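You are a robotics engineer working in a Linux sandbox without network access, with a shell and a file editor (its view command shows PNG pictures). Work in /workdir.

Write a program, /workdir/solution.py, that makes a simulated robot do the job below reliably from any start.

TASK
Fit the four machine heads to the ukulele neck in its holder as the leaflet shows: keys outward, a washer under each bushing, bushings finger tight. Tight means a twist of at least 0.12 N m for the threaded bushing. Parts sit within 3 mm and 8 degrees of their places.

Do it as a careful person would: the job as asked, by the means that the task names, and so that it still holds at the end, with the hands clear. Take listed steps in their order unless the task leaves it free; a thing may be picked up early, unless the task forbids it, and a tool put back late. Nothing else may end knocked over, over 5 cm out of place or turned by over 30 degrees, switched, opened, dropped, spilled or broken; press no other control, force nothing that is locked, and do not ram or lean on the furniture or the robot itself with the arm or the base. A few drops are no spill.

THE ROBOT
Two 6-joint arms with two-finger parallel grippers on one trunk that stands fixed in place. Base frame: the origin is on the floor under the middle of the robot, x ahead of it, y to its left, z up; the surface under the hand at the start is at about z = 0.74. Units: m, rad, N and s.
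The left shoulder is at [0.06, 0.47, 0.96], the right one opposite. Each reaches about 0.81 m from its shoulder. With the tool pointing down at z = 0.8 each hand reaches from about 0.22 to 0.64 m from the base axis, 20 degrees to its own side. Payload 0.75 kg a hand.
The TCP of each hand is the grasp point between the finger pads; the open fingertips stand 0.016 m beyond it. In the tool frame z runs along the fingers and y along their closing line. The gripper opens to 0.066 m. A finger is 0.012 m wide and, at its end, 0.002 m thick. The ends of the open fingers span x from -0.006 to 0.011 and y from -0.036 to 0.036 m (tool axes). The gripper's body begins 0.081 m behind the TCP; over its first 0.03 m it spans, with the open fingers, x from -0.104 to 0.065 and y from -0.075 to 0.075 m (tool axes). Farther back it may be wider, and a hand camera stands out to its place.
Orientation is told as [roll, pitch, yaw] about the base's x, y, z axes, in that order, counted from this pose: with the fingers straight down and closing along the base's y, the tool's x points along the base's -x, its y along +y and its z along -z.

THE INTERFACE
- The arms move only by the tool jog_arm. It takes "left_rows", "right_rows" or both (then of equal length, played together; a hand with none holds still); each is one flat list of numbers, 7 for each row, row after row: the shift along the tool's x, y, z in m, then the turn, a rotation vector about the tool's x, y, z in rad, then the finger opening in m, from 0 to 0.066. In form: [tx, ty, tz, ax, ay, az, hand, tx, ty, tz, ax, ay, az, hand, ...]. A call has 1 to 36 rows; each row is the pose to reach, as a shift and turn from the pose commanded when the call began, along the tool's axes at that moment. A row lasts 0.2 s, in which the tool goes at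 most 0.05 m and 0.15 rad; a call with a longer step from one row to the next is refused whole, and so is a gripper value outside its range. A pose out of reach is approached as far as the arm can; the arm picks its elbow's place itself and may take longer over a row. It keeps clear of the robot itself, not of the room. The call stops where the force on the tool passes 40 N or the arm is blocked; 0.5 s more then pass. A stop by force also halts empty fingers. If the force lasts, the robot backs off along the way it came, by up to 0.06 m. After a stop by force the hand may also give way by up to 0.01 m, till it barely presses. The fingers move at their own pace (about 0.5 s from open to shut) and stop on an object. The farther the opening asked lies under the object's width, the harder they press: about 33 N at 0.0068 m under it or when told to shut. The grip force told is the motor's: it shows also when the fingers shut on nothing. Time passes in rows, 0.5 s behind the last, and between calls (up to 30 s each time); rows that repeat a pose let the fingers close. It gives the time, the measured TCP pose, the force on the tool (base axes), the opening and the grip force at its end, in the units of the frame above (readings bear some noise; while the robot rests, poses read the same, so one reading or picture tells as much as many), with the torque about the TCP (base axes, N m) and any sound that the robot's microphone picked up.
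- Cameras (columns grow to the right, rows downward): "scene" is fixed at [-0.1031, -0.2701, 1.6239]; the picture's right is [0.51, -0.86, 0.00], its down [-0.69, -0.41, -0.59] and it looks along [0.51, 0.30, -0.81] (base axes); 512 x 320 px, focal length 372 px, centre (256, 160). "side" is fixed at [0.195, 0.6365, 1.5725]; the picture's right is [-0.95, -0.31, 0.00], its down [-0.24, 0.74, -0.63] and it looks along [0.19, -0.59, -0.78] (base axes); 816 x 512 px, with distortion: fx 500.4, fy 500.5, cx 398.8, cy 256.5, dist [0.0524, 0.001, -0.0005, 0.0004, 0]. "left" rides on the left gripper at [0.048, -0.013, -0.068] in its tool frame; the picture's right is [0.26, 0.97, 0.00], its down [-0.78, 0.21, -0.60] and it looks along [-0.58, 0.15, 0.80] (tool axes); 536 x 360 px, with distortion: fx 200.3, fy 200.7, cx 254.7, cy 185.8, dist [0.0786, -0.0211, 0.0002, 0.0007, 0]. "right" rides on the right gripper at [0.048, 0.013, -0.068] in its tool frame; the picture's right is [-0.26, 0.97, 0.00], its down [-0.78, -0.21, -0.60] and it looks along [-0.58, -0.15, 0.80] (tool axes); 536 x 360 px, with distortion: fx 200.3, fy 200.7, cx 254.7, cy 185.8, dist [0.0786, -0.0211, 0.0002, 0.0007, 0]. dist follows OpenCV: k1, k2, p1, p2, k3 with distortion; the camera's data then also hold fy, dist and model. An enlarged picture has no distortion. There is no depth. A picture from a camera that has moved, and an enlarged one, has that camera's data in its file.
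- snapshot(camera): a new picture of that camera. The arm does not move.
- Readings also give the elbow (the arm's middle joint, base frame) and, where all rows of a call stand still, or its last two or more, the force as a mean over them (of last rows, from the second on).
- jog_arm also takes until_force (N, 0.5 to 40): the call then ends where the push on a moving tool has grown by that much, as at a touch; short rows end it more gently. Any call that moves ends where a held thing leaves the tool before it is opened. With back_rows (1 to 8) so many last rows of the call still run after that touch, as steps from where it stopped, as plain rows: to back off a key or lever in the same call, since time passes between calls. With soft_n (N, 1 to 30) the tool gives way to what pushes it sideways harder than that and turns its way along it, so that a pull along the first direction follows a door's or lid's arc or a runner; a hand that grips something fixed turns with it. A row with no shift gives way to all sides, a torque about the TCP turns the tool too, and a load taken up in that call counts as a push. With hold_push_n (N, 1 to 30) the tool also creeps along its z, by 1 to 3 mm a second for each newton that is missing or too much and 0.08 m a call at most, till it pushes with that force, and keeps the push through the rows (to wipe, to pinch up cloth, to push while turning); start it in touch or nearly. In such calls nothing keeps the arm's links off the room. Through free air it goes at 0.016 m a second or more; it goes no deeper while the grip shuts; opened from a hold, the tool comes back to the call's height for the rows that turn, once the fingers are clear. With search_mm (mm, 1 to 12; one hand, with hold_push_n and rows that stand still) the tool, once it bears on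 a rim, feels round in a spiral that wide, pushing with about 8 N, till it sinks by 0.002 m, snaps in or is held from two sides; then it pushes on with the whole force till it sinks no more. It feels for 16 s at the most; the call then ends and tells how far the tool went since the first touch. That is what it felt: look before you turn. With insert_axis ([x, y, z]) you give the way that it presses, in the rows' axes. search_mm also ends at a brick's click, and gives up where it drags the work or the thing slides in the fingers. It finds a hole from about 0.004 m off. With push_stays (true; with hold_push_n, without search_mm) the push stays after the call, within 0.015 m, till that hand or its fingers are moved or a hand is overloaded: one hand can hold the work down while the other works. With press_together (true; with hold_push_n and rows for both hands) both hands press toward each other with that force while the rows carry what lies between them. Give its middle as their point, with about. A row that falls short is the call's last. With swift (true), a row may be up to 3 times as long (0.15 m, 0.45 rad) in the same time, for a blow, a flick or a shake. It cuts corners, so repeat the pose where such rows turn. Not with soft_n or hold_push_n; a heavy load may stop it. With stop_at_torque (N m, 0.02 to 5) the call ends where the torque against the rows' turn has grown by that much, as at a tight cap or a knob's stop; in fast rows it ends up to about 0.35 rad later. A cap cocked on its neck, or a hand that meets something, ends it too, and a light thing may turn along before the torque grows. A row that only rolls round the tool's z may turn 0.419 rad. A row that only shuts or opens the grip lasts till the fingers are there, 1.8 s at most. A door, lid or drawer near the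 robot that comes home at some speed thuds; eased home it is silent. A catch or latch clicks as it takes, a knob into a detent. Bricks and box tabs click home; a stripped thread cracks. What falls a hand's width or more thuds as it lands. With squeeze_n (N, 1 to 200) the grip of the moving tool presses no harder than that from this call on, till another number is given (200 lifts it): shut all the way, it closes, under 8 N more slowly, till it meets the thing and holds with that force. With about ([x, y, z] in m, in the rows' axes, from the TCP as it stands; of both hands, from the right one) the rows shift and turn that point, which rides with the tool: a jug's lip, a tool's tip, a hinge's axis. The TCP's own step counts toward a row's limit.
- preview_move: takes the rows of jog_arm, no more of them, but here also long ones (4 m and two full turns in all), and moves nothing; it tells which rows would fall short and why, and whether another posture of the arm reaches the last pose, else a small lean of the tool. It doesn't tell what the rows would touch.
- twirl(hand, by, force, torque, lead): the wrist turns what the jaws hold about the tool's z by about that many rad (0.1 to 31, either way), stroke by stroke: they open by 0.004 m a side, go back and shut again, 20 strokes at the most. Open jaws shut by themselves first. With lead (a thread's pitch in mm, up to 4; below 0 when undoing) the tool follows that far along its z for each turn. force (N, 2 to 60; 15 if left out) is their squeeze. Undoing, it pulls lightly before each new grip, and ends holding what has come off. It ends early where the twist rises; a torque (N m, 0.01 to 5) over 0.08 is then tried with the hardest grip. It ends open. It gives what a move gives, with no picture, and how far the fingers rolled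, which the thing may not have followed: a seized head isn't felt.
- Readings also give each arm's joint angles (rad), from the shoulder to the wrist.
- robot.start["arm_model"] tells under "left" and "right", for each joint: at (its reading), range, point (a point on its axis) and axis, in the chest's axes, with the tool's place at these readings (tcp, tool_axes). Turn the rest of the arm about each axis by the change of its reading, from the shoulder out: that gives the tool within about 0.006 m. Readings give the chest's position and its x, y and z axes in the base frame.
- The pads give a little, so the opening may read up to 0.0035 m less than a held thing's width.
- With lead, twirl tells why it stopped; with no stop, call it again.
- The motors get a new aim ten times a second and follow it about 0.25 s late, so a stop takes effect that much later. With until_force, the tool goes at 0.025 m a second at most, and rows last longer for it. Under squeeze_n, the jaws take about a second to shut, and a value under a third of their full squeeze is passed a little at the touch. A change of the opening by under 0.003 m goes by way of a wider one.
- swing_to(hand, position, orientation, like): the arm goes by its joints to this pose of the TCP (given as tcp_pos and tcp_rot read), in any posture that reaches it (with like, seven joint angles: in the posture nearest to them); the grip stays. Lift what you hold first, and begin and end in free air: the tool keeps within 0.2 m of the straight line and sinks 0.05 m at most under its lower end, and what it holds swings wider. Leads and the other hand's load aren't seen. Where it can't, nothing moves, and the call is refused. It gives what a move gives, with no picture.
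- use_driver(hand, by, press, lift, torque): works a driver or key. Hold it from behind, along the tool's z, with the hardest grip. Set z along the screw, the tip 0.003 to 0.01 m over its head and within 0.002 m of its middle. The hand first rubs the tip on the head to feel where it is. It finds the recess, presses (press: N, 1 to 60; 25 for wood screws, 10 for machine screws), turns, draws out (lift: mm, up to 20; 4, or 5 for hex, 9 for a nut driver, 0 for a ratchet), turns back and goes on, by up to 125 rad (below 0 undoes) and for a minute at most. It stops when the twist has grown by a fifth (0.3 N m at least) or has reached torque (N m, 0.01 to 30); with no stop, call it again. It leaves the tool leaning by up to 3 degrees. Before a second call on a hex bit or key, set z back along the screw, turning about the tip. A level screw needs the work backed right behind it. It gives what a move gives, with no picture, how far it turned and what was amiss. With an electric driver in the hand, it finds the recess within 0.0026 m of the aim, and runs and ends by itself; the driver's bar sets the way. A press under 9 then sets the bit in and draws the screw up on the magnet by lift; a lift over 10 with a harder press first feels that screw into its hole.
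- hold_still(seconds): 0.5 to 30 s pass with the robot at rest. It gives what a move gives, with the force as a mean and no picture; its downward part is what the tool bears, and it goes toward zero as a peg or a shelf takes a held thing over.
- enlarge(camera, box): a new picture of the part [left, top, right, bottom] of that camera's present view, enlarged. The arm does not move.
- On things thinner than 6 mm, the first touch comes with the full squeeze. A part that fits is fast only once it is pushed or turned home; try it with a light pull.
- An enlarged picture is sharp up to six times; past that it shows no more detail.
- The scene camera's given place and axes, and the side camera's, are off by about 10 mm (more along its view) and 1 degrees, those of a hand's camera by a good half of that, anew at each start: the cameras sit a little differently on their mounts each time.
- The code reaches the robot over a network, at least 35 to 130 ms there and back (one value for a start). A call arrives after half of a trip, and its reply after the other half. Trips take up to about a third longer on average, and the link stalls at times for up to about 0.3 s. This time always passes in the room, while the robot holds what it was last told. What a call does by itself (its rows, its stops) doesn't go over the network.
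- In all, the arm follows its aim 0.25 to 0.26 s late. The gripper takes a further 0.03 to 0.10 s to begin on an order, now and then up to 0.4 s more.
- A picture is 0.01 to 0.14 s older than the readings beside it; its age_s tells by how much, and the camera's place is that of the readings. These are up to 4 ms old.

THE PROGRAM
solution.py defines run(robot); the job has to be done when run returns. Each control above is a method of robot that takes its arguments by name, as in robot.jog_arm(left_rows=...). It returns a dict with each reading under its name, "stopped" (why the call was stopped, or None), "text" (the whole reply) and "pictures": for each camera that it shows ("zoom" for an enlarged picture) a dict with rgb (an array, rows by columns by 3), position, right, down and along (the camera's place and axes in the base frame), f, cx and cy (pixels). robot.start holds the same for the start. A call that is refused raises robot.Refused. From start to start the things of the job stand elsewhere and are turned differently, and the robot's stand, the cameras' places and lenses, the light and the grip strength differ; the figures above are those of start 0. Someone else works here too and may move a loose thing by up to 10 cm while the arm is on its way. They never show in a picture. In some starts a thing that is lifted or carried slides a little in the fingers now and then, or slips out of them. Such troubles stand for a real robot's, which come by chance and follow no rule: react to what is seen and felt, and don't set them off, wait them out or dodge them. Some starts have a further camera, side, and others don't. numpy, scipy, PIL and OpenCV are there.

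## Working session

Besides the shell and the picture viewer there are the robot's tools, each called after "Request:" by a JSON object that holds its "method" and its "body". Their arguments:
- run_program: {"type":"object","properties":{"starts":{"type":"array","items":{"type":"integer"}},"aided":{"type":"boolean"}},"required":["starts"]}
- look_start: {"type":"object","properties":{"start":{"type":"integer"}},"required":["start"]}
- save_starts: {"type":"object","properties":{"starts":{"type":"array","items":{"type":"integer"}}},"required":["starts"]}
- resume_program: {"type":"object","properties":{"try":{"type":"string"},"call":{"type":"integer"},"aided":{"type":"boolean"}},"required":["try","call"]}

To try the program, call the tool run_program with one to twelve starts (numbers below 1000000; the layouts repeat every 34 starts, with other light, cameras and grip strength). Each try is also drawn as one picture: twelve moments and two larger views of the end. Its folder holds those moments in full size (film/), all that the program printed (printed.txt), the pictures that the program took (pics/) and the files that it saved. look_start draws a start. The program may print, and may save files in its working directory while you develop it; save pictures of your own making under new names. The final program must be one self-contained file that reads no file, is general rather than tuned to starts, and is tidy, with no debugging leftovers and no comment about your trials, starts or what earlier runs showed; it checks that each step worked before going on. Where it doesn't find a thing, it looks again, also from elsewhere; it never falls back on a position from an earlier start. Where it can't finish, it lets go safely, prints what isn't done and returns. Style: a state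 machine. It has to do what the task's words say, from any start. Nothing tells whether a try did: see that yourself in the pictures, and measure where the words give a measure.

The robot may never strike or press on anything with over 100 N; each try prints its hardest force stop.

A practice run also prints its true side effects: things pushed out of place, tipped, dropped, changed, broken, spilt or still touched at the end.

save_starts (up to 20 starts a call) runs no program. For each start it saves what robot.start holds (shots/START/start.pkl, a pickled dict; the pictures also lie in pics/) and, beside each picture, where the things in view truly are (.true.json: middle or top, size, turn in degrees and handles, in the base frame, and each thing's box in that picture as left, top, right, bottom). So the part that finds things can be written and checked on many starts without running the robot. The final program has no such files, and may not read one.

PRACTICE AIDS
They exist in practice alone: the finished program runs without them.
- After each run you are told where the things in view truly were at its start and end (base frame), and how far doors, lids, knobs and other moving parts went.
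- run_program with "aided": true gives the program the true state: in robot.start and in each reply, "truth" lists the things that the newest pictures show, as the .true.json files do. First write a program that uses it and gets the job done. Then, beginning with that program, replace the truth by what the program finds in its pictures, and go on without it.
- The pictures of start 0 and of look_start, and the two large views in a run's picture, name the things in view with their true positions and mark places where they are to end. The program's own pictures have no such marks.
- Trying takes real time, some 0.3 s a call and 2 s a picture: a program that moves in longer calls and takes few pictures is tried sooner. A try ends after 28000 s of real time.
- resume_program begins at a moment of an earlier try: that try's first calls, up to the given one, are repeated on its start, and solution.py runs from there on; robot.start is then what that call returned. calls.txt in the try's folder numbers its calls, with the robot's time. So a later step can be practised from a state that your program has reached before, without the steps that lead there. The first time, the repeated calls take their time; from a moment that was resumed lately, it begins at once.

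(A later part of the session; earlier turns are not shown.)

```bash
cd /workdir && cat src/p1* src/p2_* src/p2b* src/p3*
```

```text
"""Fits four machine heads, the neck, four washers and four bushings together in the holder."""
import collections
import enum
import functools
import itertools
import re

import cv2
import numpy as np

# ---------------------------------------------------------------------------------------------
# Geometry. A pose is a 4 x 4 matrix; lengths are in metres and angles in radians.
# ---------------------------------------------------------------------------------------------

MM, DEG = 1e-3, np.pi / 180
X, Y, Z = np.eye(3)


def unit(v):
    v = np.asarray(v, float)
    return v / (np.linalg.norm(v, axis=-1, keepdims=True) + 1e-12)


def norm(v):
    return np.linalg.norm(v, axis=-1)


def wrap(angle, period=2 * np.pi):
    return (angle + period / 2) % period - period / 2


def turn(vector):
    """The rotation matrix of a rotation vector."""
    return cv2.Rodrigues(np.array(vector, float))[0]


def turn_vector(R):
    """The rotation vector of a rotation matrix."""
    w = np.array([R[2, 1] - R[1, 2], R[0, 2] - R[2, 0], R[1, 0] - R[0, 1]]) / 2
    sine, cosine = np.sqrt(w @ w), (np.trace(R) - 1) / 2
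    if cosine < -0.99:
        return cv2.Rodrigues(np.ascontiguousarray(R))[0].ravel()
    return w * (np.arctan2(sine, cosine) / sine if sine > 1e-9 else 1.0)


def swing(a, b):
    """The shortest rotation that takes direction a to direction b."""
    axis = np.cross(a, b)
    return turn(unit(axis) * np.arctan2(norm(axis), np.dot(a, b)))


def pose(p=(0, 0, 0), R=np.eye(3)):
    M = np.eye(4)
    M[:3, :3], M[:3, 3] = R, p
    return M


def squared(p, axes):
    """The pose with three axes that were told with few digits."""
    u, _, v = np.linalg.svd(np.transpose(axes))
    return pose(p, u @ v)


def level(p, yaw):
    return pose(p, turn(Z * yaw))


def inverse(M):
    return pose(-M[:3, :3].T @ M[:3, 3], M[:3, :3].T)


def carry(M, points):
    return np.asarray(points) @ M[:3, :3].T + M[:3, 3]


def nudge(x):
    """The pose of six numbers: a shift and a rotation vector."""
    return pose(x[:3], turn(x[3:]))


def six(M):
    return np.concatenate([M[:3, 3], turn_vector(M[:3, :3])])


def shifted(M, by):
    M = M.copy()
    M[..., :3, 3] += by
    return M


def turned(M, R, about):
    return pose(about + R @ (M[:3, 3] - about), R @ M[:3, :3])


def heading(v):
    return np.arctan2(v[1], v[0])


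def lean(M):
    """The angle between a pose's z axis and the vertical."""
    return np.arccos(np.clip(M[2, 2], -1, 1))


# ---------------------------------------------------------------------------------------------
# Shapes: sets of edges that can be looked for in a picture. Outlines are given in millimetres.
# ---------------------------------------------------------------------------------------------


def ring(radius, middle=(0, 0), corners=24):
    angles = np.arange(corners) * 2 * np.pi / corners
    return np.c_[np.cos(angles), np.sin(angles)] * radius * (1 + (4 / corners ** 2) * (corners > 6)) + middle


def box(x0, x1, y0, y1):
    return np.array([(x0, y0), (x1, y0), (x1, y1), (x0, y1)], float)


def oblong(a, b, middle=(0, 0), radius=0.0):
    corners = box(radius - a, a - radius, radius - b, b - radius) + middle
    if not radius:
        return corners
    return np.vstack([corner + radius * np.c_[np.cos(t), np.sin(t)] for k, corner in enumerate(corners)
                      for t in [(np.linspace(0, 1, 5) + k + 2) * np.pi / 2]])


def mirrored(half):
    """The outline of a thing that is the same on both sides of its x axis."""
    half = np.array(half, float)
    return np.vstack([half * [1, -1], half[::-1][half[::-1, 1] > 0]])


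def at(outline, z):
    return np.c_[outline, np.broadcast_to(z, len(outline))] * MM


def drawn(points, closed=True):
    """Edges that are seen from anywhere above: start, end, both faces' normals and smoothness."""
    edges = np.c_[points, np.roll(points, -1, 0), np.tile([0, 0, 1, 0, 0, 1, 0], (len(points), 1))]
    return edges if closed else edges[:-1]


class Solid:
    """A convex body between two outlines, with holes through it and the rims that show."""

    def __init__(self, lower, upper, holes=(), rims=("lower", "upper")):
        self.lower, self.upper, self.holes, self.rims = lower, upper, holes, rims
        self.corners = np.vstack([lower, upper])
        self.sides = unit(np.cross(np.roll(lower, -1, 0) - lower, upper - lower) * 1e6)
        spokes = upper - upper.mean(0)
        self.top = unit(np.cross(spokes, np.roll(spokes, -1, 0)).sum(0) * 1e6)
        self.normals = np.vstack([self.sides, self.top, -self.top])
        self.offsets = (self.normals @ self.corners.T).max(1)

    def edges(self, hollow=False):
        sides, one = -self.sides if hollow else self.sides, np.ones((len(self.lower), 1))
        edges = [np.c_[rim, np.roll(rim, -1, 0), sides, one * face, 0 * one]
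                 for name, rim, face in (("lower", self.lower, -self.top), ("upper", self.upper, self.top))
                 if name in self.rims]
        if not hollow:
            before = np.roll(sides, 1, 0)
            edges.append(np.c_[self.lower, self.upper, sides, before, (sides * before).sum(1) > 0.85])
        return np.vstack(edges + [hole.edges(True) for hole in self.holes])

    def span(self, points, eye):
        along = (eye - points) @ self.normals.T
        share = (self.offsets - points @ self.normals.T) / np.where(abs(along) < 1e-12, 1e-12, along)
        return np.where(along < 0, share, -9).max(1), np.where(along >= 0, share, 9).min(1)

    def hides(self, points, eye):
        enter, leave = self.span(points, eye)
        enter = np.maximum(enter, 0)
        hidden = (enter + 1e-3 < leave) & (enter < 1)
        for hole in self.holes:
            first, last = hole.span(points, eye)
            hidden &= (first > enter + 1e-3) | (last < leave - 1e-3)
        return hidden


def hidden_by(solids, points, eye):
    hidden = np.zeros(len(points), bool)
    for solid in solids:
        hidden |= solid.hides(points, eye)
    return hidden


def prism(outline, z0, z1, holes=(), rims=("lower", "upper"), top=None):
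    return Solid(at(outline, z0), at(outline if top is None else top, z1), holes, rims)


class Shape:
    """Points along the edges of some solids, and along further lines, some millimetres apart."""

    def __init__(self, solids, lines=(), step=1.5):
        self.solids, self.step, self.cache = solids, step * MM, {}
        edges = np.vstack([solid.edges() for solid in solids] + list(lines))
        runs = edges[:, 3:6] - edges[:, :3]
        counts = np.maximum(1, np.round(norm(runs) / self.step)).astype(int)
        index = np.repeat(np.arange(len(edges)), counts)
        share = np.concatenate([(np.arange(n) + 0.5) / n for n in counts])
        self.points = edges[index, :3] + runs[index] * share[:, None]
        self.tangents, self.lengths = unit(runs[index]), (norm(runs) / counts)[index]
        self.faces, self.smooth = edges[index, 6:12].reshape(-1, 2, 3), edges[index, 12] > 0
        self.corners = np.vstack([edges[:, :3], edges[:, 3:6]])
        self.middle = (self.corners.min(0) + self.corners.max(0)) / 2
        self.size = norm(self.corners - self.middle).max()

    def seen(self, eye):
        """The indices of the points that show from a place in the shape's frame."""
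        facing = np.einsum("nij,nj->ni", self.faces, eye - self.points) > 0
        index = np.flatnonzero(np.where(self.smooth, facing.sum(1) == 1, facing.any(1)))
        lifted = self.points[index] + 0.15 * MM * unit(self.faces[index].sum(1))
        return index[~hidden_by(self.solids, lifted, eye)]

    def sketch(self, eye, count=110):
        """Some of the seen points, spread evenly over the picture; near places share one answer."""
        key = tuple(np.round(unit(eye - self.middle) * 8))
        if key not in self.cache:
            index = self.seen(self.middle + unit(key) * norm(eye - self.middle))
            flat = (self.points[index] @ swing(Z, unit(key)))[:, :2]
            index = index[np.sort(np.unique(np.round(flat / self.step), axis=0, return_index=True)[1])]
            self.cache[key] = index[np.linspace(0, len(index) - 1, min(count, len(index))).astype(int)]
        return self.cache[key]
# Each thing's origin lies on its underside; the holder's and the neck's amid the four posts.
POSTS = np.array([(27, 23), (27, -23), (-27, 23), (-27, -23)], float)
RIDGES = np.array([(x, -25) for x in (-67.5, -22.5, 22.5, 67.5)])
PLATE, NEST, BODY, POST, HEADSTOCK, WASHER_TOP, BARREL, HEX = 18.0, 24.0, 16.0, 50.0, 14.0, 1.6, 7.0, 13.5
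UPPER = ("upper",)


def holder_shape():
    pockets = [prism(oblong(15.36, 12.38, post), PLATE, NEST) for post in POSTS]
    return Shape([prism(oblong(52, 40.5), PLATE, NEST, pockets), prism(box(-70.3, 74.5, -79.5, 79.5), 0, PLATE, rims=UPPER)],
                 [drawn(at(ring(11.8, post * [1, 60.25 / 23]), PLATE)) for post in POSTS]
                 + [drawn(at([(-72, y), (-130, y)], PLATE), False) for y in (-45, 45)], step=2.5)


def tail_shape():
    cheeks = [prism(box(-375, -335, *edges), PLATE, 44, rims=UPPER) for edges in ((-39.5, -32), (32, 39.5))]
    return Shape([prism(box(-385, -70.3, -45, 45), 0, PLATE, rims=UPPER),
                  prism(box(-375, -335, -32, 32), PLATE, PLATE + BODY, rims=UPPER), *cheeks], step=3)


def head_shape():
    """The key points along x."""
    stem = [at(ring(2.1, (0, 10.3), 12), x)[:, [2, 0, 1]] for x in (11.7, 26.6)]
    key = mirrored([(26.6, 3.7), (36.1, 11.5), (43.3, 9.8), (45.3, 6.4)])
    return Shape([prism(oblong(11.7, 14.7, radius=4.4), 0, BODY), prism(ring(5.7), BODY, 23.5, rims=UPPER),
                  prism(ring(4.95), 23.5, 40, rims=()), prism(ring(4.95), 46.5, 48, rims=()),
                  prism(ring(4.95), 48, POST, top=ring(3.8), rims=UPPER), Solid(*stem, rims=()),
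                  prism(key, 8.7, 12.8)], step=1.2)


def neck_shape():
    outline = mirrored([(-71, 23), (-63.8, 25.8), (-49.7, 38.7), (0, 37.8), (46, 40.3), (55.2, 39), (68.1, 6)])
    frets = -78 - 520 * (1 - 2 ** (-np.arange(1, 15) / 12))
    return Shape([prism(outline, 0, HEADSTOCK, [prism(ring(7.05, post), 0, HEADSTOCK) for post in POSTS], UPPER),
                  prism(mirrored([(-377.5, 26.4), (-78, 22)]), 0, 24.9, rims=UPPER),
                  prism(box(-78, -74, -22, 22), 21, 27.6, rims=UPPER)],
                 [drawn(at([(x + side, -21), (x + side, 21)], 25.6), False) for x in frets for side in (-0.9, 0.9)],
                 step=2.5)


def board_shape():
    return Shape([prism(oblong(90, 55), 0, 10, rims=UPPER)]
                 + [prism(oblong(3.75, 20, ridge), 10, 18, rims=UPPER) for ridge in RIDGES]
                 + [prism(ring(4, (x, 28), 16), 10, 18, rims=UPPER) for x, _ in RIDGES], step=3)


def bushing_shape():
    """The hexagon's corners lie on x, so its flats face y."""
    return Shape([prism(ring(9.82, corners=6), BARREL, HEX, [prism(ring(5.2), BARREL, HEX, rims=UPPER)]),
                  prism(ring(5.75), 0, BARREL, [prism(ring(5.2), 0, BARREL, rims=("lower",))])], step=0.8)


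def leaflet_shape():
    """The lower half of the leaning card with its print, from the middle of its foot; it leans along y."""
    lines = [[(-211, 140), (-211, 0), (211, 0), (211, 140)], [(-202, 139.5), (202, 139.5)],
             *([(x, 7), (x, 139.5)] for x in (-101, 51)),
             [(152, 52), (57, 52), (57, 79), (152, 79), (152, 89), (196, 89), (196, 40), (152, 40)]]
    return Shape([], [drawn(at(line, 0) @ turn(X * 60 * DEG).T, False) for line in lines], step=6)


HOLDER, TAIL, HEAD, NECK = holder_shape(), tail_shape(), head_shape(), neck_shape()
BOARD, BUSHING, LEAFLET = board_shape(), bushing_shape(), leaflet_shape()
LEAFLET_STEPS = [prism(box(-215, 215, y - 3, 195), 0, (y + 8) * np.tan(60 * DEG)) for y in range(0, 150, 8)]
POST_TOP = Shape([prism(ring(4.95), 32, 40, rims=()), *HEAD.solids[3:5]], step=0.6)
WASHER = Shape([prism(ring(10.5, corners=40), 0, WASHER_TOP, [prism(ring(6.47, corners=40), 0, WASHER_TOP)])])


def hand_solids(gap):
    """Each finger's tip and root, in the tool frame."""
    solids = []
    for side in (-1, 1):
        def section(x0, x1, y0, y1, z):
            return at(box(x0, x1, *sorted(side * (gap / MM / 2 + np.array([y0, y1])))), z)
        knuckle = section(-12.2, 14.7, 2.9, 15.6, -15)
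        solids += [Solid(knuckle, section(-1.4, 8.5, 0, 1.7, 16)), Solid(section(-37, 30, 3, 42, -75), knuckle)]
    return solids


# The point between the pads' ends that hovering steers, in the tool frame.
PAD = np.array([3.5, 0, 12]) * MM
# The gripper's rail, its two cameras and the wrist, in the tool frame.
PALM = [prism(box(-27, 22, -75, 75), -103, -75), prism(box(25, 67, -25, 25), -100, -64),
        prism(box(-112, -30, -30, 30), -142, -93), prism(oblong(40, 40), -250, -103)]
# The platform that carries the arms, in the base frame.
PLATFORM = [prism(box(-200, 178, -800, 800), 0, 840)]
# ---------------------------------------------------------------------------------------------
# Vision
# ---------------------------------------------------------------------------------------------


def camera_pose(picture):
    return squared(picture["position"], [picture["right"], picture["down"], picture["along"]])


def sample(image, pixels):
    pixels = pixels.astype(np.float32)
    return cv2.remap(image, pixels[..., 0], pixels[..., 1], cv2.INTER_LINEAR, borderMode=cv2.BORDER_REPLICATE)


def slopes(image):
    return [cv2.Sobel(image, -1, *order, scale=1 / 8) for order in ((1, 0), (0, 1))]


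class View:
    """An undistorted picture with its camera's pose and the things that stand in its way."""

    def __init__(self, picture, camera, blockers=()):
        self.rgb, self.f, self.camera = picture["rgb"], picture["f"], camera
        self.centre = np.array([picture["cx"], picture["cy"]]) - 0.5
        self.size = np.array(self.rgb.shape[1::-1])
        self.blockers, self.cache = list(blockers), {}

    def image(self, blur):
        return cv2.GaussianBlur(np.log(self.rgb.astype(np.float32) + 12), (0, 0), blur)

    def gradient(self, blur):
        """The slopes of the log colours, scaled to a step's height, and the level of their noise."""
        if blur not in self.cache:
            field = np.dstack(slopes(self.image(blur))) * np.float32(2.5 * np.hypot(blur, 0.7))
            self.cache = {blur: (field, np.quantile(norm(field[::5, ::5]), 0.35))}
        return self.cache[blur]

    def hidden(self, points):
        hidden = np.zeros(len(points), bool)
        for solids, M in self.blockers:
            hidden |= hidden_by(solids, carry(inverse(M), points), carry(inverse(M), self.camera[:3, 3]))
        return hidden

    def pixels(self, points):
        P = carry(inverse(self.camera), points)
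        return self.f * P[..., :2] / np.maximum(P[..., 2:], 1e-4) + self.centre

    def shows(self, points, border=4):
        pixels = self.pixels(points)
        return ((pixels > border) & (pixels < self.size - border)).all(-1) & ~self.hidden(points)

    def grey(self, shape, M):
        """Whether a shape's upper faces look like metal there, and not like wood."""
        points = carry(M, np.vstack([0.85 * solid.upper + 0.15 * solid.upper.mean(0) for solid in shape.solids]))
        colours = np.log(sample(self.rgb, self.pixels(points)[None])[0] + 12.0)
        return np.median(colours[:, 0] - colours[:, 2]) < 0.48

    def edges(self, shape, M, reach):
        """For each seen point of a shape: its Jacobian, the way to the nearest edge, a weight."""
        index = shape.seen(carry(inverse(M), self.camera[:3, 3]))
        index = index[self.shows(carry(M, shape.points[index]))]
        if len(index) < 4:
            return np.zeros((0, 6)), np.zeros(0), np.zeros(0), np.zeros(0)
        points = carry(M, shape.points[index])
        pixels = self.pixels(points)
        along = unit(self.pixels(points + 1e-4 * shape.tangents[index] @ M[:3, :3].T) - pixels)
        across = along[:, ::-1] * [1, -1]
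        scale = carry(inverse(self.camera), points)[:, 2] / self.f
        wide = max(reach / np.median(scale), 1.5)
        field, noise = self.gradient(1.0 if wide < 7 else 1.8)
        steps = np.linspace(-1, 1, 2 * int(min(2 * wide, 16)) + 3) * (wide + 0.5)
        line = pixels[:, None] + across[:, None] * steps[:, None]
        slope = sum(sample(field, line + along[:, None] * k) for k in (-2, 0, 2)).reshape(*line.shape, 3) / 3
        strength = norm(np.einsum("nkdc,nd->nkc", slope, across))
        skew = norm(np.einsum("nkdc,nd->nkc", slope, along))
        floor = 0.012 + 1.2 * noise
        peaks = (strength > np.roll(strength, 1, 1)) & (strength >= np.roll(strength, -1, 1))
        merit = peaks * (skew < 0.45 * strength) * np.clip(strength / floor - 1, 0, None)
        merit = (merit / (merit + 2))[:, 1:-1]
        rows = np.arange(len(index))
        best = (merit * np.exp(-(steps[1:-1] / wide) ** 2)).argmax(1)
        a, b, c = (strength[rows, best + k] for k in range(3))
        offset = steps[best + 1] + (steps[1] - steps[0]) * np.clip((a - c) / np.minimum(a - 2 * b + c, -1e-9) / 2, -1, 1)
        normal = np.c_[across, -(across * (pixels - self.centre)).sum(1) / self.f] @ self.camera[:3, :3].T
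        return (np.c_[normal, np.cross(points - M[:3, 3], normal)], offset * scale,
                np.minimum(3 * merit[rows, best], 1), shape.lengths[index])


class Fit:
    """A shape's pose, refined on the edges in some views.

    spread says how far the first guess may be off, along and about the given axes; reaches say, in
    millimetres, how far the edges are sought in each round. quality is the share of them that match.
    """

    def __init__(self, views, shape, guess, spread, reaches, axes=np.eye(3)):
        both = np.kron(np.eye(2), axes)
        prior = both @ np.diag(1 / np.square(spread)) @ both.T
        M = guess
        for reach in np.array(reaches) * MM:
            J, offset, found, length = map(np.concatenate, zip(*(view.edges(shape, M, reach) for view in views)))
            off = np.r_[M[:3, 3] - guess[:3, 3], turn_vector(M[:3, :3] @ guess[:3, :3].T)]
            step = np.zeros(6)
            for width in (0.8, 0.55, 0.4, 0.3):
                miss = (offset - J @ step) / (width * reach)
                weight = found * length / (1 + miss ** 2) ** 2 / (4 * MM * (0.3 * reach) ** 2)
                self.information = J.T * weight @ J
                step = np.linalg.solve(self.information + prior, J.T @ (weight * offset) - prior @ off)
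            M = pose(M[:3, 3] + step[:3], turn(step[3:]) @ M[:3, :3])
        self.pose, self.length = M, length.sum()
        matched = found * length * (abs(offset - J @ step) < 0.5 * reach)
        self.quality = matched.sum() / (self.length + 1e-9)
        # The merit also counts the quality among the edges of the direction that matches worst.
        shares = (J[:, :3] @ views[0].camera[:3, :2] @ ring(1, corners=16)[:8].T) ** 4
        self.merit = (self.quality + (matched @ shares / (length @ shares + 1e-9)).min()) / 2


def best_fit(view, shape, guesses, enough, *options):
    """The best fit from some first guesses; it stops at one whose merit is enough."""
    fits = []
    for guess in guesses:
        fits.append(Fit([view], shape, guess, *options))
        if fits[-1].merit > enough:
            break
    return max(fits, key=lambda fit: fit.merit)


class Plan:
    """A view's edges, sorted by direction, on a level grid of squares at some height."""

    CELL = 20

    def __init__(self, view, low, high, z, grain, pad=90):
        self.view, self.low, self.z, self.grain, self.pad = view, np.array(low), z, grain, pad
        self.counts = np.ceil((np.array(high) - low) / grain).astype(int)
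        grid = np.dstack(np.meshgrid(*(np.arange(-self.pad, n + self.pad) for n in self.counts)))
        points = np.dstack([grid * grain + low, np.full(grid.shape[:2], z)])
        coarse = points[2::4, 2::4]
        self.open = view.shows(coarse.reshape(-1, 3), 1).reshape(coarse.shape[:2]).astype(np.uint8)
        self.open = cv2.resize(self.open, None, fx=4, fy=4, interpolation=cv2.INTER_NEAREST)
        self.open = cv2.erode(np.pad(self.open, (0, 4))[:grid.shape[0], :grid.shape[1]], np.ones((5, 5)))
        if not self.open.any():
            self.maps, self.busy = np.zeros((8, *self.open.shape), np.int8), self.open
            return
        fine = view.f * grain / np.median(norm(points[self.open > 0] - view.camera[:3, 3]))
        image = cv2.GaussianBlur(sample(view.image(max(0.5, 0.45 * fine)), view.pixels(points)), (0, 0), 0.6)
        gx, gy = slopes(image)
        angle = np.arctan2(2 * (gx * gy).sum(2), (gx * gx - gy * gy).sum(2)) / 2
        strength, step = np.sqrt((gx * gx + gy * gy).sum(2)), np.dstack([np.cos(angle), np.sin(angle)])
        ahead, behind = (sample(strength, grid + self.pad + step * k) for k in (1, -1))
        sharp = strength - np.minimum(*(sample(strength, grid + self.pad + step * k) for k in (2.5, -2.5)))
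        floor = 0.004 + np.quantile(strength[self.open > 0], 0.35)
        edge = (strength >= np.maximum(ahead, behind)) * self.open * np.clip(sharp / floor / 2.5 - 0.3, 0, 1)
        maps = []
        for k in range(8):
            near = np.clip(1.7 - abs(wrap(angle - k * np.pi / 8, np.pi)) / (np.pi / 12), 0, 1)
            maps.append(cv2.GaussianBlur(cv2.dilate((edge * near).astype(np.float32), np.ones((3, 3))), (0, 0), 0.8))
        maps = np.array(maps)
        self.maps = np.round(100 * (maps - 0.7 * maps.mean(0) - 0.3 * np.roll(maps, 4, 0))).astype(np.int8)
        self.busy = cv2.blur(edge.astype(np.float32), (21, 21))

    def cast(self, points):
        """The squares in which the camera sees these points."""
        eye = self.view.camera[:3, 3]
        flat = eye[:2] + (points[..., :2] - eye[:2]) * (eye[2] - self.z) / np.maximum(eye[2] - points[..., 2:], 0.01)
        return (flat - self.low) / self.grain + self.pad

    def trace(self, shape, M, shifts=0):
        """The squares and the directions of a shape's seen edges."""
        index = shape.sketch((self.view.camera[:3, 3] - M[:3, 3]) @ M[:3, :3])
        points = carry(M, shape.points[index]) + shifts
        squares = self.cast(points)
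        along = self.cast(points + 1e-4 * shape.tangents[index] @ M[:3, :3].T) - squares
        bins = np.round(np.arctan2(along[..., 1], along[..., 0]) * 8 / np.pi + 4).astype(int) % 8
        return np.round(squares).astype(int), bins

    def best(self, shape, rests, shifts):
        """The best match of a tall shape, whose looks change too much from place to place for a scan."""
        matches = []
        for rest in rests:
            squares, bins = self.trace(shape, rest, shifts[:, None])
            squares = np.clip(squares, 0, np.array(self.maps.shape[:0:-1]) - 1)
            scores = self.maps[bins, squares[..., 1], squares[..., 0]].mean(1) / 65
            matches.append((scores.max(), shifted(rest, shifts[scores.argmax()])))
        return max(matches, key=lambda match: match[0])

    def scan(self, shape, rests, least):
        """Each cell's best match, as (score, pose); rests are the poses to try round the origin."""
        matches = []
        windows = np.lib.stride_tricks.sliding_window_view(self.maps, (2 * self.CELL,) * 2, (1, 2))
        limit = np.array(windows.shape[2:0:-1]) - 1
        for cell in itertools.product(*(range(0, n, 2 * self.CELL) for n in self.counts)):
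            x, y = np.array(cell) + self.pad
            region = np.s_[y:y + 2 * self.CELL, x:x + 2 * self.CELL]
            if shape.size < self.CELL * 2 * self.grain and (self.busy[region] * self.open[region]).max() < 0.025:
                continue
            middle = np.r_[(np.array(cell) + self.CELL) * self.grain + self.low, 0]
            best = least, None
            for rest in rests:
                M = shifted(rest, middle)
                squares, bins = self.trace(shape, M)
                corner = np.clip(squares - self.CELL, 0, limit)
                # The edges along the main direction and those across it have to match both.
                waves = np.exp(0.25j * np.pi * bins)
                along = (waves * waves.sum().conj()).real > 0
                scores = np.minimum(*(windows[bins[group], corner[group, 1], corner[group, 0]].sum(0, dtype=np.int16)
                                      / np.float32(65 * group.sum() + 1) for group in (along, ~along)))
                row, column = divmod(scores.argmax(), 2 * self.CELL)
                score = float(scores[row, column])
                if score > best[0]:
                    best = score, shifted(M, np.array([column - self.CELL, row - self.CELL, 0]) * self.grain)
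            if best[1] is not None:
                matches.append(best)
        return sorted(matches, key=lambda match: -match[0])


def spun(rest, yaws):
    return [level((0, 0, 0), yaw) @ rest for yaw in yaws]
```

```bash
cd /workdir && cat src/p5*; cat dev/fake.py
```

```text
# ---------------------------------------------------------------------------------------------
# The room that the hands move in
# ---------------------------------------------------------------------------------------------


def lattice(solid, step):
    """Points all over a four-sided solid."""
    def between(a, b):
        count = int(np.ceil(norm(b - a).max() / step)) + 1
        return np.linspace(a, b, count)
    layers = between(solid.lower, solid.upper)
    return np.vstack([between(between(a, b), between(d, c)).reshape(-1, 3) for a, b, c, d in layers])


@functools.lru_cache(32)
def hand_points(gap):
    """The fingertips, finely, and the rest of the hand up to the wrist, coarsely."""
    fingers = hand_solids(gap)
    tips = np.vstack([lattice(solid, 5 * MM) for solid in fingers[::2]])
    rest = np.vstack([lattice(solid, 24 * MM) for solid in PALM + fingers[1::2]])
    return tips, rest[rest[:, 2] < -20 * MM]


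class Terrain:
    """A height map of what stands on the table."""

    LOW, GRAIN, SIZE = np.array([-0.2, -0.8]), 2 * MM, (600, 800)

    def __init__(self, table, things):
        heights = np.full(self.SIZE, table, np.float32)
        blocks = sorted((carry(M, solid.corners) for solids, M in things for solid in solids),
                        key=lambda corners: corners[:, 2].max())
        for corners in blocks:
            squares = np.round((corners[:, :2] - self.LOW)[:, ::-1] / self.GRAIN * 16).astype(np.int32)
            cv2.fillConvexPoly(heights, cv2.convexHull(squares), max(table, float(corners[:, 2].max())), shift=4)
        self.table, self.heights = table, heights
        self.fine, self.medium, self.coarse = (
            cv2.dilate(heights, cv2.getStructuringElement(cv2.MORPH_ELLIPSE, (n, n))) for n in (3, 7, 15))

    def above(self, points, heights):
        squares = np.round((points[..., :2] - self.LOW) / self.GRAIN).astype(int)
        squares = np.clip(squares, 0, np.array(self.SIZE) - 1)
        return points[..., 2] - heights[squares[..., 0], squares[..., 1]]

    def room(self, poses, points, heights=None):
        """For each pose, how far it may sink before one of its points meets something."""
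        if len(poses) > 200:
            return np.concatenate([self.room(some, points, heights) for some in np.array_split(poses, len(poses) // 100)])
        placed = points @ np.swapaxes(poses[..., :3, :3], -1, -2) + poses[..., None, :3, 3]
        return self.above(placed, self.coarse if heights is None else heights).min(-1)

    def hand_room(self, tools, gap, heights=None):
        tips, rest = hand_points(round(gap, 3))
        return np.minimum(self.room(tools, tips, heights), self.room(tools, rest, heights) - 6 * MM)


def route(arm, goal, terrain, load=None, margin=12 * MM):
    """Tool poses that lead up, across and down to the goal, no higher than they need be."""
    start, routes = arm.tool, []
    for back in (0.0, 0.08, 0.16):
        line = np.array([start, *arm.line(start, goal, 15 * MM)])
        steps = np.arange(len(line))
        line[:, 0, 3] -= back * np.sin(np.pi * steps / steps[-1])
        for _ in range(3):
            room = terrain.hand_room(line, arm.opening)
            if load is not None:
                room = np.minimum(room, terrain.room(line, load))
            needed = line[:, 2, 3] + np.maximum(margin - room, 0)
            slack = 8 * MM * np.maximum(abs(steps - steps[:, None]) - 2, 0)
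            line[:, 2, 3] = np.maximum(line[:, 2, 3], (np.where(room < margin, needed, 0) - slack).max(1))
            line = np.array([arm.within_reach(M) for M in line])
        routes.append((line[:, 2, 3].max() + back / 2 + (not arm.reaches(line, -0.008).all()), line))
        if line[:, 2, 3].max() < max(start[2, 3], goal[2, 3]) + 0.08:
            break
    line = min(routes, key=lambda pair: pair[0])[1]
    across = [line[0]]
    for M, after in zip(line[1:-1], line[2:]):
        step = six(inverse(across[-1]) @ after)
        if norm(step[:3]) > 0.04 or norm(step[3:]) > 0.115:
            across.append(M)
    return [line[0], *across, line[-1], line[-1], goal]


def vantage(arm, point, distance, yaw, tilt, off=22 * DEG):
    """The tool pose whose camera has the point at that distance, that far off the fingers' line."""
    R, eye = attitude(yaw, tilt), arm.eye[:3, 3]
    sight = unit([-np.sin(off), -eye[1] / 0.12, np.cos(off)])
    return pose(point - R @ (eye + distance * sight), R)


def varied(arm, tools, count):
    """The most central of some tool poses, and then those that differ most, in a handy order."""
    if not len(tools):
        return []
    traits = np.c_[tools[:, :3, 3] * 8, tools[:, :3, 2] * 3, [arm.twist(M) * 0.6 for M in tools]]
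    chosen = [norm(traits - traits.mean(0)).argmin()]
    while len(chosen) < min(count, len(tools)):
        chosen.append(norm(traits[:, None] - traits[chosen]).min(1).argmax())
    return list(tools[chosen[:1] + sorted(chosen[1:], key=lambda i: traits[i, -1])])


class Calibration:
    """Finds both arms' errors and the holder's pose from sightings of the holder and of the fingers."""

    def __init__(self, arms, holder):
        self.arms, self.sightings, self.pads = arms, ([], []), ([], [])
        self.spread = np.r_[0.05, 0.05, 4 * MM, 0.3, Model.SPREAD, Model.SPREAD]
        self.first = np.r_[holder[:3, 3], heading(holder[:, 0]), 0 * self.spread[4:]]
        self.values, self.own = self.first, np.arange(4, len(self.first)).reshape(2, -1)

    @property
    def holder(self):
        return level(self.values[:3], self.values[3])

    def model(self, k, values):
        return Model(self.arms[k].chain, self.arms[k].mount, values[self.own[k]])

    def add(self, arm, view, fit):
        k, axes = self.arms.index(arm), np.kron(np.eye(2), view.camera[:3, :3])
        doubt = np.linalg.inv(axes.T @ fit.information @ axes + np.eye(6))
        doubt += np.diag([0.1 * MM] * 3 + [0.04 * DEG] * 3) ** 2
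        whiten = np.linalg.inv(np.linalg.cholesky(doubt))
        self.sightings[k].append((arm.q.copy(), inverse(view.camera) @ fit.pose, whiten))
        self.improve()

    def add_fingers(self, arm, views):
        """Fits the open fingers in the arm's views, which all show them from the same place."""
        for view in views:
            view.camera, view.blockers = arm.eye, []
        fit = Fit(views, Shape(hand_solids(arm.gap)[::2], step=0.7), np.eye(4), [2 * MM] * 3 + [0.2 * DEG] * 3,
                  [3, 3, 2.5, 2, 1.5, 1, 0.7, 0.5, 0.4])
        log('fingers', round(fit.quality, 2), round(fit.length, 2), (carry(fit.pose, PAD) - PAD) * 1000)  #dev
        if fit.quality > 0.35:
            self.pads[self.arms.index(arm)].append(carry(inverse(arm.eye) @ fit.pose, PAD))
            self.improve()

    def misses(self, k, values):
        model, holder, misses = self.model(k, values), level(values[:3], values[3]), []
        for q, seen, whiten in self.sightings[k]:
            expected = inverse(model.forward(q)[0] @ model.eye) @ holder
            misses.append(whiten @ np.r_[(expected - seen)[:3, 3], turn_vector(expected[:3, :3] @ seen[:3, :3].T)])
        misses += [np.r_[(carry(model.eye, pad) - PAD) / (0.1 * MM), 0, 0, 0] for pad in self.pads[k]]
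        return np.reshape(misses, (-1, 6))

    def improve(self):
        for wary in (False, False, True):
            self.step(wary)
        for k, arm in enumerate(self.arms):
            arm.model = self.model(k, self.values)

    def step(self, wary):
        """One step of least squares; a wary one gives little weight to sightings that don't agree."""
        H = np.diag(1 / self.spread ** 2)
        g = H @ (self.values - self.first)
        for k in range(2):
            misses = self.misses(k, self.values)
            J = np.zeros((misses.size, len(H)))
            for i in (0, 1, 2, 3, *self.own[k]):
                J[:, i] = (self.misses(k, self.values + 1e-6 * np.eye(len(H))[i]) - misses).ravel() / 1e-6
            weighted = J.T / np.repeat(1 + wary * (misses ** 2).sum(1) / 36, 6)
            H, g = H + weighted @ J, g + weighted @ misses.ravel()
        self.values = self.values - np.linalg.solve(H, g)
"""dry run of the logic: python3 dev/fake.py [-v] [-d seed] layouts..."""
import os,sys
os.environ["OMP_NUM_THREADS"]=os.environ["OPENBLAS_NUM_THREADS"]="1"
sys.path[:0]=['/workdir/tmp']
exec(compile(open('/workdir/dev/lib.py').read(),'/workdir/dev/lib.py','exec')); exec(open('/workdir/dev/rec.py').read())
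from lay import things
snap=lambda *a:None
HOLD,LEAF=pickle.load(open('/workdir/tmp/holders2.pkl','rb'))
class World:
    class Refused(Exception): pass
    def __init__(w,s,seed):
        w.start=pickle.load(open('/workdir/shots/%d/start.pkl'%s,'rb')); w.n=0; w.time=0; w.pics=0; w.last=w.start; w.rng=np.random.default_rng(seed+s); w.trouble=seed
        w.arms={k:Arm(w,k) for k in('left','right')}; w.H=HOLD[s]; w.L=level(w.H[:3,3]+[.17,.1,0],-np.pi/2); w.P=[]; w.hits={}
        for a in w.arms.values(): a.aim=a.q.copy(); a.cmd=a.chain.forward(a.q)[0]; a.turning=None
        for t in things(s):
            c=np.array([*t['centre'][:2],.74]); y=t['yaw']*DEG; n=t['name']
            if n=='machine head': w.P.append(Part(HEADS,level(c,y+np.pi/2)@pose((-.0168,0,0))))
            if n=='washer': w.P.append(Part(WASHERS,level(c+Z*0.018,0)))
            if n=='threaded bushing':
                M=level(c+Z*(t['foot_top_z'][0]-.74)*(t['tilt']==0),y+30*DEG)@BUSHINGS.rests[{0:0,180:1,90:2}[int(round(t['tilt']/90)*90)]]; w.P.append(Part(BUSHINGS,M))
            if 'neck' in n: w.P.append(Part(NECKS,level(c,y)@pose((0.156,0,0))))
            if n=='washer board': w.P.append(Part(BOARDS,level(c,y)))
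            if n=='leaflet' and c[1]<.4: w.L=level(c,y)@pose((0,-.088,0))
        w.L=LEAF.get(s,w.L)
        if SHIFT is not None:
            d=np.r_[np.array(SHIFT)*MM-w.H[:2,3],0]; w.H=shifted(w.H,d); w.L=shifted(w.L,d)
            for p in w.P: p.pose=shifted(p.pose,d)
            def bad(p): return p.kind in (HEADS,BUSHINGS) and (p.middle[0]<.2 or min(norm(p.middle[:2]-[.06,y]) for y in (.47,-.47))>.71)
            for p in w.P:
                rest=p.pose
                while bad(p):
                    M=level(w.H[:3,3]+[w.rng.uniform(-.24,.15),w.rng.uniform(-.33,0),0],w.rng.uniform(0,7))@p.kind.rests[0]; T=w.terrain(p)
                    if T.above(carry(M,p.kind.shape.points),T.coarse).min()>-1e-3: p.pose=M
    def terrain(w,*out): return Terrain(.74,[(PLATFORM,np.eye(4)),(HOLDER.solids+TAIL.solids,w.H),(LEAFLET_STEPS,w.L)]+[p.body for p in w.P if p not in out])
    def seat(w,kind,post): return w.H@(pose(Z*kind.seat) if kind is NECKS else pose((*POSTS[post]*MM,kind.seat)))
    def drop(w,p):
        for post in range(p.kind.count):
            S=w.seat(p.kind,post)
            if norm((p.pose-S)[:2,3])<.003 and lean(p.pose)<.1: p.pose=level(S[:3,3]+Z*.006*(p.kind is BUSHINGS),heading(p.pose[:,0])); p.post=post; return
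        rest=min(p.kind.rests,key=lambda r:abs(lean(r)-lean(p.pose))); R=swing(p.pose[:3,:3]@(p.kind.like(rest,p.pose) if 0 else rest)[2,:3],Z) if lean(rest)<.1 or lean(rest)>3 else np.eye(3)
        p.pose=turned(p.pose,R,p.middle); T=w.terrain(p); pts=carry(p.pose,p.kind.shape.points); p.pose=shifted(p.pose,-Z*T.above(pts,T.heights).min())
    def scatter(w,p,at):
        T=w.terrain(p)
        for k in range(300):
            M=level(np.r_[at[:2]+w.rng.uniform(-1,1,2)*(.05+k/3000),.74],w.rng.uniform(0,7) if p.kind.small else heading(p.pose[:,0]))@p.kind.rests[w.rng.integers(len(p.kind.rests))]
            if M[0,3]>.22 and T.above(carry(M,p.kind.shape.points),T.medium).min()>-1e-3: p.pose=M; log('** scattered',p.kind.name,p.middle*1000,lean(M)/DEG); return
    def jog_arm(w,left_rows=None,right_rows=None,**o):
        side='left' if left_rows else 'right'; a=w.arms[side]; rows=np.reshape(left_rows or right_rows,(-1,7)); assert 1<=len(rows)<=36; w.n+=1; w.time+=.2*len(rows)+.6; O=B=a.cmd; stop=None; text=''; had=a.part
        other=[b for b in w.arms.values() if b is not a][0]
        T=w.terrain(a.part,*[p for p in w.P if p.kind.small and norm(p.middle[:2]-carry(a.tool,PAD)[:2])<.02])
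        for r in rows:
            M=O@nudge(r[:6]); d=six(inverse(B)@M); B=M
            if norm(d[:3])>.05 or norm(d[3:])>.15 or not 0<=r[6]<=.066: raise w.Refused('row too long')
            a.aim=a.chain.solve(M,a.aim); a.cmd=M; e=norm(a.chain.error(a.aim,M)[0][:3])
            if e>.003: text+='short by %.4f m '%e
            before=a.tool; a.q=np.clip(a.q,a.aim-TRAIL,a.aim+TRAIL); tool=a.tool; w.sh=max(getattr(w,"sh",0),a.q[1]); w.wp=min(getattr(w,"wp",9),a.q[4])
            if r[6]>.002:
                if a.part: p=a.part; a.part=None; w.drop(p)
                a.gap=r[6]; a.turning=None
            elif a.gap>.002 and not a.part and not a.turning:
                pad=carry(tool,PAD); a.gap=0
                for p in w.P:
                    if p.kind is not BOARDS and not a.turning and not a.part and not (p.post is not None and any(o.post is not None and FITTINGS.index(o.kind)>FITTINGS.index(p.kind) and (o.post==p.post or o.kind is NECKS) for o in w.P)) and norm(carry(p.pose,p.kind.grasps[::7]@np.r_[PAD,1]@np.eye(4)[:,:3])-pad).min()<.0075:
                        a.gap=p.kind.width-.001
                        if p.kind is BUSHINGS and p.post is not None: a.turning=p; a.slip=0
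                        else:
                            if p.kind is BUSHINGS and max((p.pose[:3,:3]@f)@tool[:3,1] for f in p.kind.flats)<np.cos(22*DEG): a.gap=.0185
                            elif p.kind is BUSHINGS: p.pose=turned(p.pose,swing(max((p.pose[:3,:3]@f for f in p.kind.flats),key=tool[:3,1].dot),tool[:3,1]),pad)
                            a.part=p; a.held=inverse(tool)@p.pose; p.post=None
            if a.turning:
                p=a.turning; d=turn_vector(tool[:3,:3]@before[:3,:3].T)[2]
                if p.pose[2,3]>w.seat(BUSHINGS,0)[2,3]: p.pose=shifted(turned(p.pose,turn(Z*d),p.middle),Z*d/2/np.pi*MM)
                else: a.slip+=d; a.gap=.0196*np.cos(abs(wrap(a.slip-30*DEG,60*DEG)))-.0006; p.tight=True
            if a.part:
                a.part.pose=tool@a.held
                if w.trouble and a.part.pose[2,3]>.8 and w.rng.random()<.0015: p=a.part; a.part=None; a.gap=0; w.scatter(p,p.pose[:3,3]); stop='slipped out'; break
                if w.trouble and w.rng.random()<.003: a.held=turned(a.held,turn(Y*w.rng.normal()*(.2 if a.part.kind.small else .02)),PAD); log('** slid')
            if a.part: T=w.terrain(a.part,*[p for p in w.P if p.kind.small and norm(p.middle[:2]-carry(a.tool,PAD)[:2])<.02]) if r is rows[0] or a.part is not had else T; had=a.part
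            room=min(T.room(tool,P,T.heights) for P in hand_points(round(float(a.gap),3)))
            if a.part and norm((a.part.pose-w.H)[:2,3])>.05: room=min(room,T.room(a.part.pose,a.part.kind.shape.points[::5],T.heights)+.003)
            if room<-.0015: w.hits[w.n]=round(room*1000,1); log('** HIT',side,room*1000,tool[:3,3])
            near=norm(carry(tool,hand_points(.03)[1][::5])[:,None]-carry(other.tool,hand_points(.03)[1][::5])).min()
            if near<.03: w.hits[w.n]='hands %.0f'%(near*1000)
        r=dict(stopped=stop,text=text,time=w.time)
        for k,b in w.arms.items():
            R=b.tool[:3,:3]@DOWN; r.update({k+'_tcp_pos':b.tool[:3,3],k+'_tcp_rot':[np.arctan2(R[2,1],R[2,2]),-np.arcsin(R[2,0]),np.arctan2(R[1,0],R[0,0])],k+'_joint angles':np.insert(b.q,2,0),k+'_finger_gap':b.gap,k+'_torque':[0,0,0]})
        w.last=r; return r
    def enlarge(w,camera,box):
        L=w.arms[camera].lens; k=536/(box[2]-box[0]); w.pics+=1; w.n+=1
        return dict(pictures=dict(zoom=dict(rgb=np.zeros((357,536,3),np.uint8),f=L['f']*k,cx=(L['cx']-box[0])*k,cy=(L['cy']-box[1])*k)))
class Fit:
    def __init__(f,views,shape,guess,spread,reaches,axes=None):
        C=[W.H] if shape is HOLDER else [p.kind.like(p.pose,guess) for p in W.P if p.kind.shape is (HEAD if shape is POST_TOP else shape)]
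        if shape is POST_TOP: C=[pose(M[:3,3]) for M in C]
        d=lambda M:norm(carry(M,shape.middle)-carry(guess,shape.middle))+norm(six(inverse(M)@guess)[3:])*min(shape.size,.05)/2
        M=min(C,key=d); ok=d(M)<reaches[0]*1.7*MM; f.pose=shifted(M,W.rng.normal(size=3)*1e-4) if ok else guess
        P=carry(f.pose,shape.points); share=views[0].shows(P).mean(); f.length=share*shape.lengths.sum()*.6; f.merit=f.quality=.8 if ok and share>.05 else .1
def spot(self,view,kind,middle,half,ground,floor=0):
    return [f for p in W.P if p.kind is kind and (abs((p.middle if kind.small else p.pose[:3,3])-middle)[:2]<half).all() for f in [kind.fit(view,p.pose)] if f.merit>.5]
Bench.spot=spot
def calibrate(self): self.holder,self.leaflet=W.H,W.L
Bench.calibrate=calibrate
A=sys.argv[1:]; SHIFT=tuple(map(int,A.pop(A.index('-s')+1).split(','))) if '-s' in A else None; TAG='_%d_%d'%SHIFT if SHIFT else ''; seed=int(A.pop(A.index('-d')+1)) if '-d' in A else 0
for s in [int(a) for a in A if a.isdigit()] if __name__=='__main__' else []:
    W=_rec=World(s,seed); _log=open('/workdir/tmp/fake%d%s.txt'%(s,TAG),'w'); t=time.process_time(); print('==',s,TAG,flush=True)
    try: run(W)
    except Exception: traceback.print_exc(limit=-3)
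    _log.close(); L=open('/workdir/tmp/fake%d%s.txt'%(s,TAG)).read()
    print("   sh %.3f wp %.2f"%(W.sh,W.wp),"calls",W.n,'pics',W.pics,'sim %.0f cpu %.0f'%(W.time,time.process_time()-t),'fitted',sum(p.post is not None for p in W.P),'tight',sum(p.tight for p in W.P),'relays',len(re.findall('] down',L)),'maxcost',max(map(float,re.findall(r'PLAN.*cost ([\d.]+)',L)),default=0),'spanner',re.findall(r'SPANNER \d (\w)\w+ tilt (-?\d+)',L),'hits',dict(list(W.hits.items())[:6]),flush=True)
```

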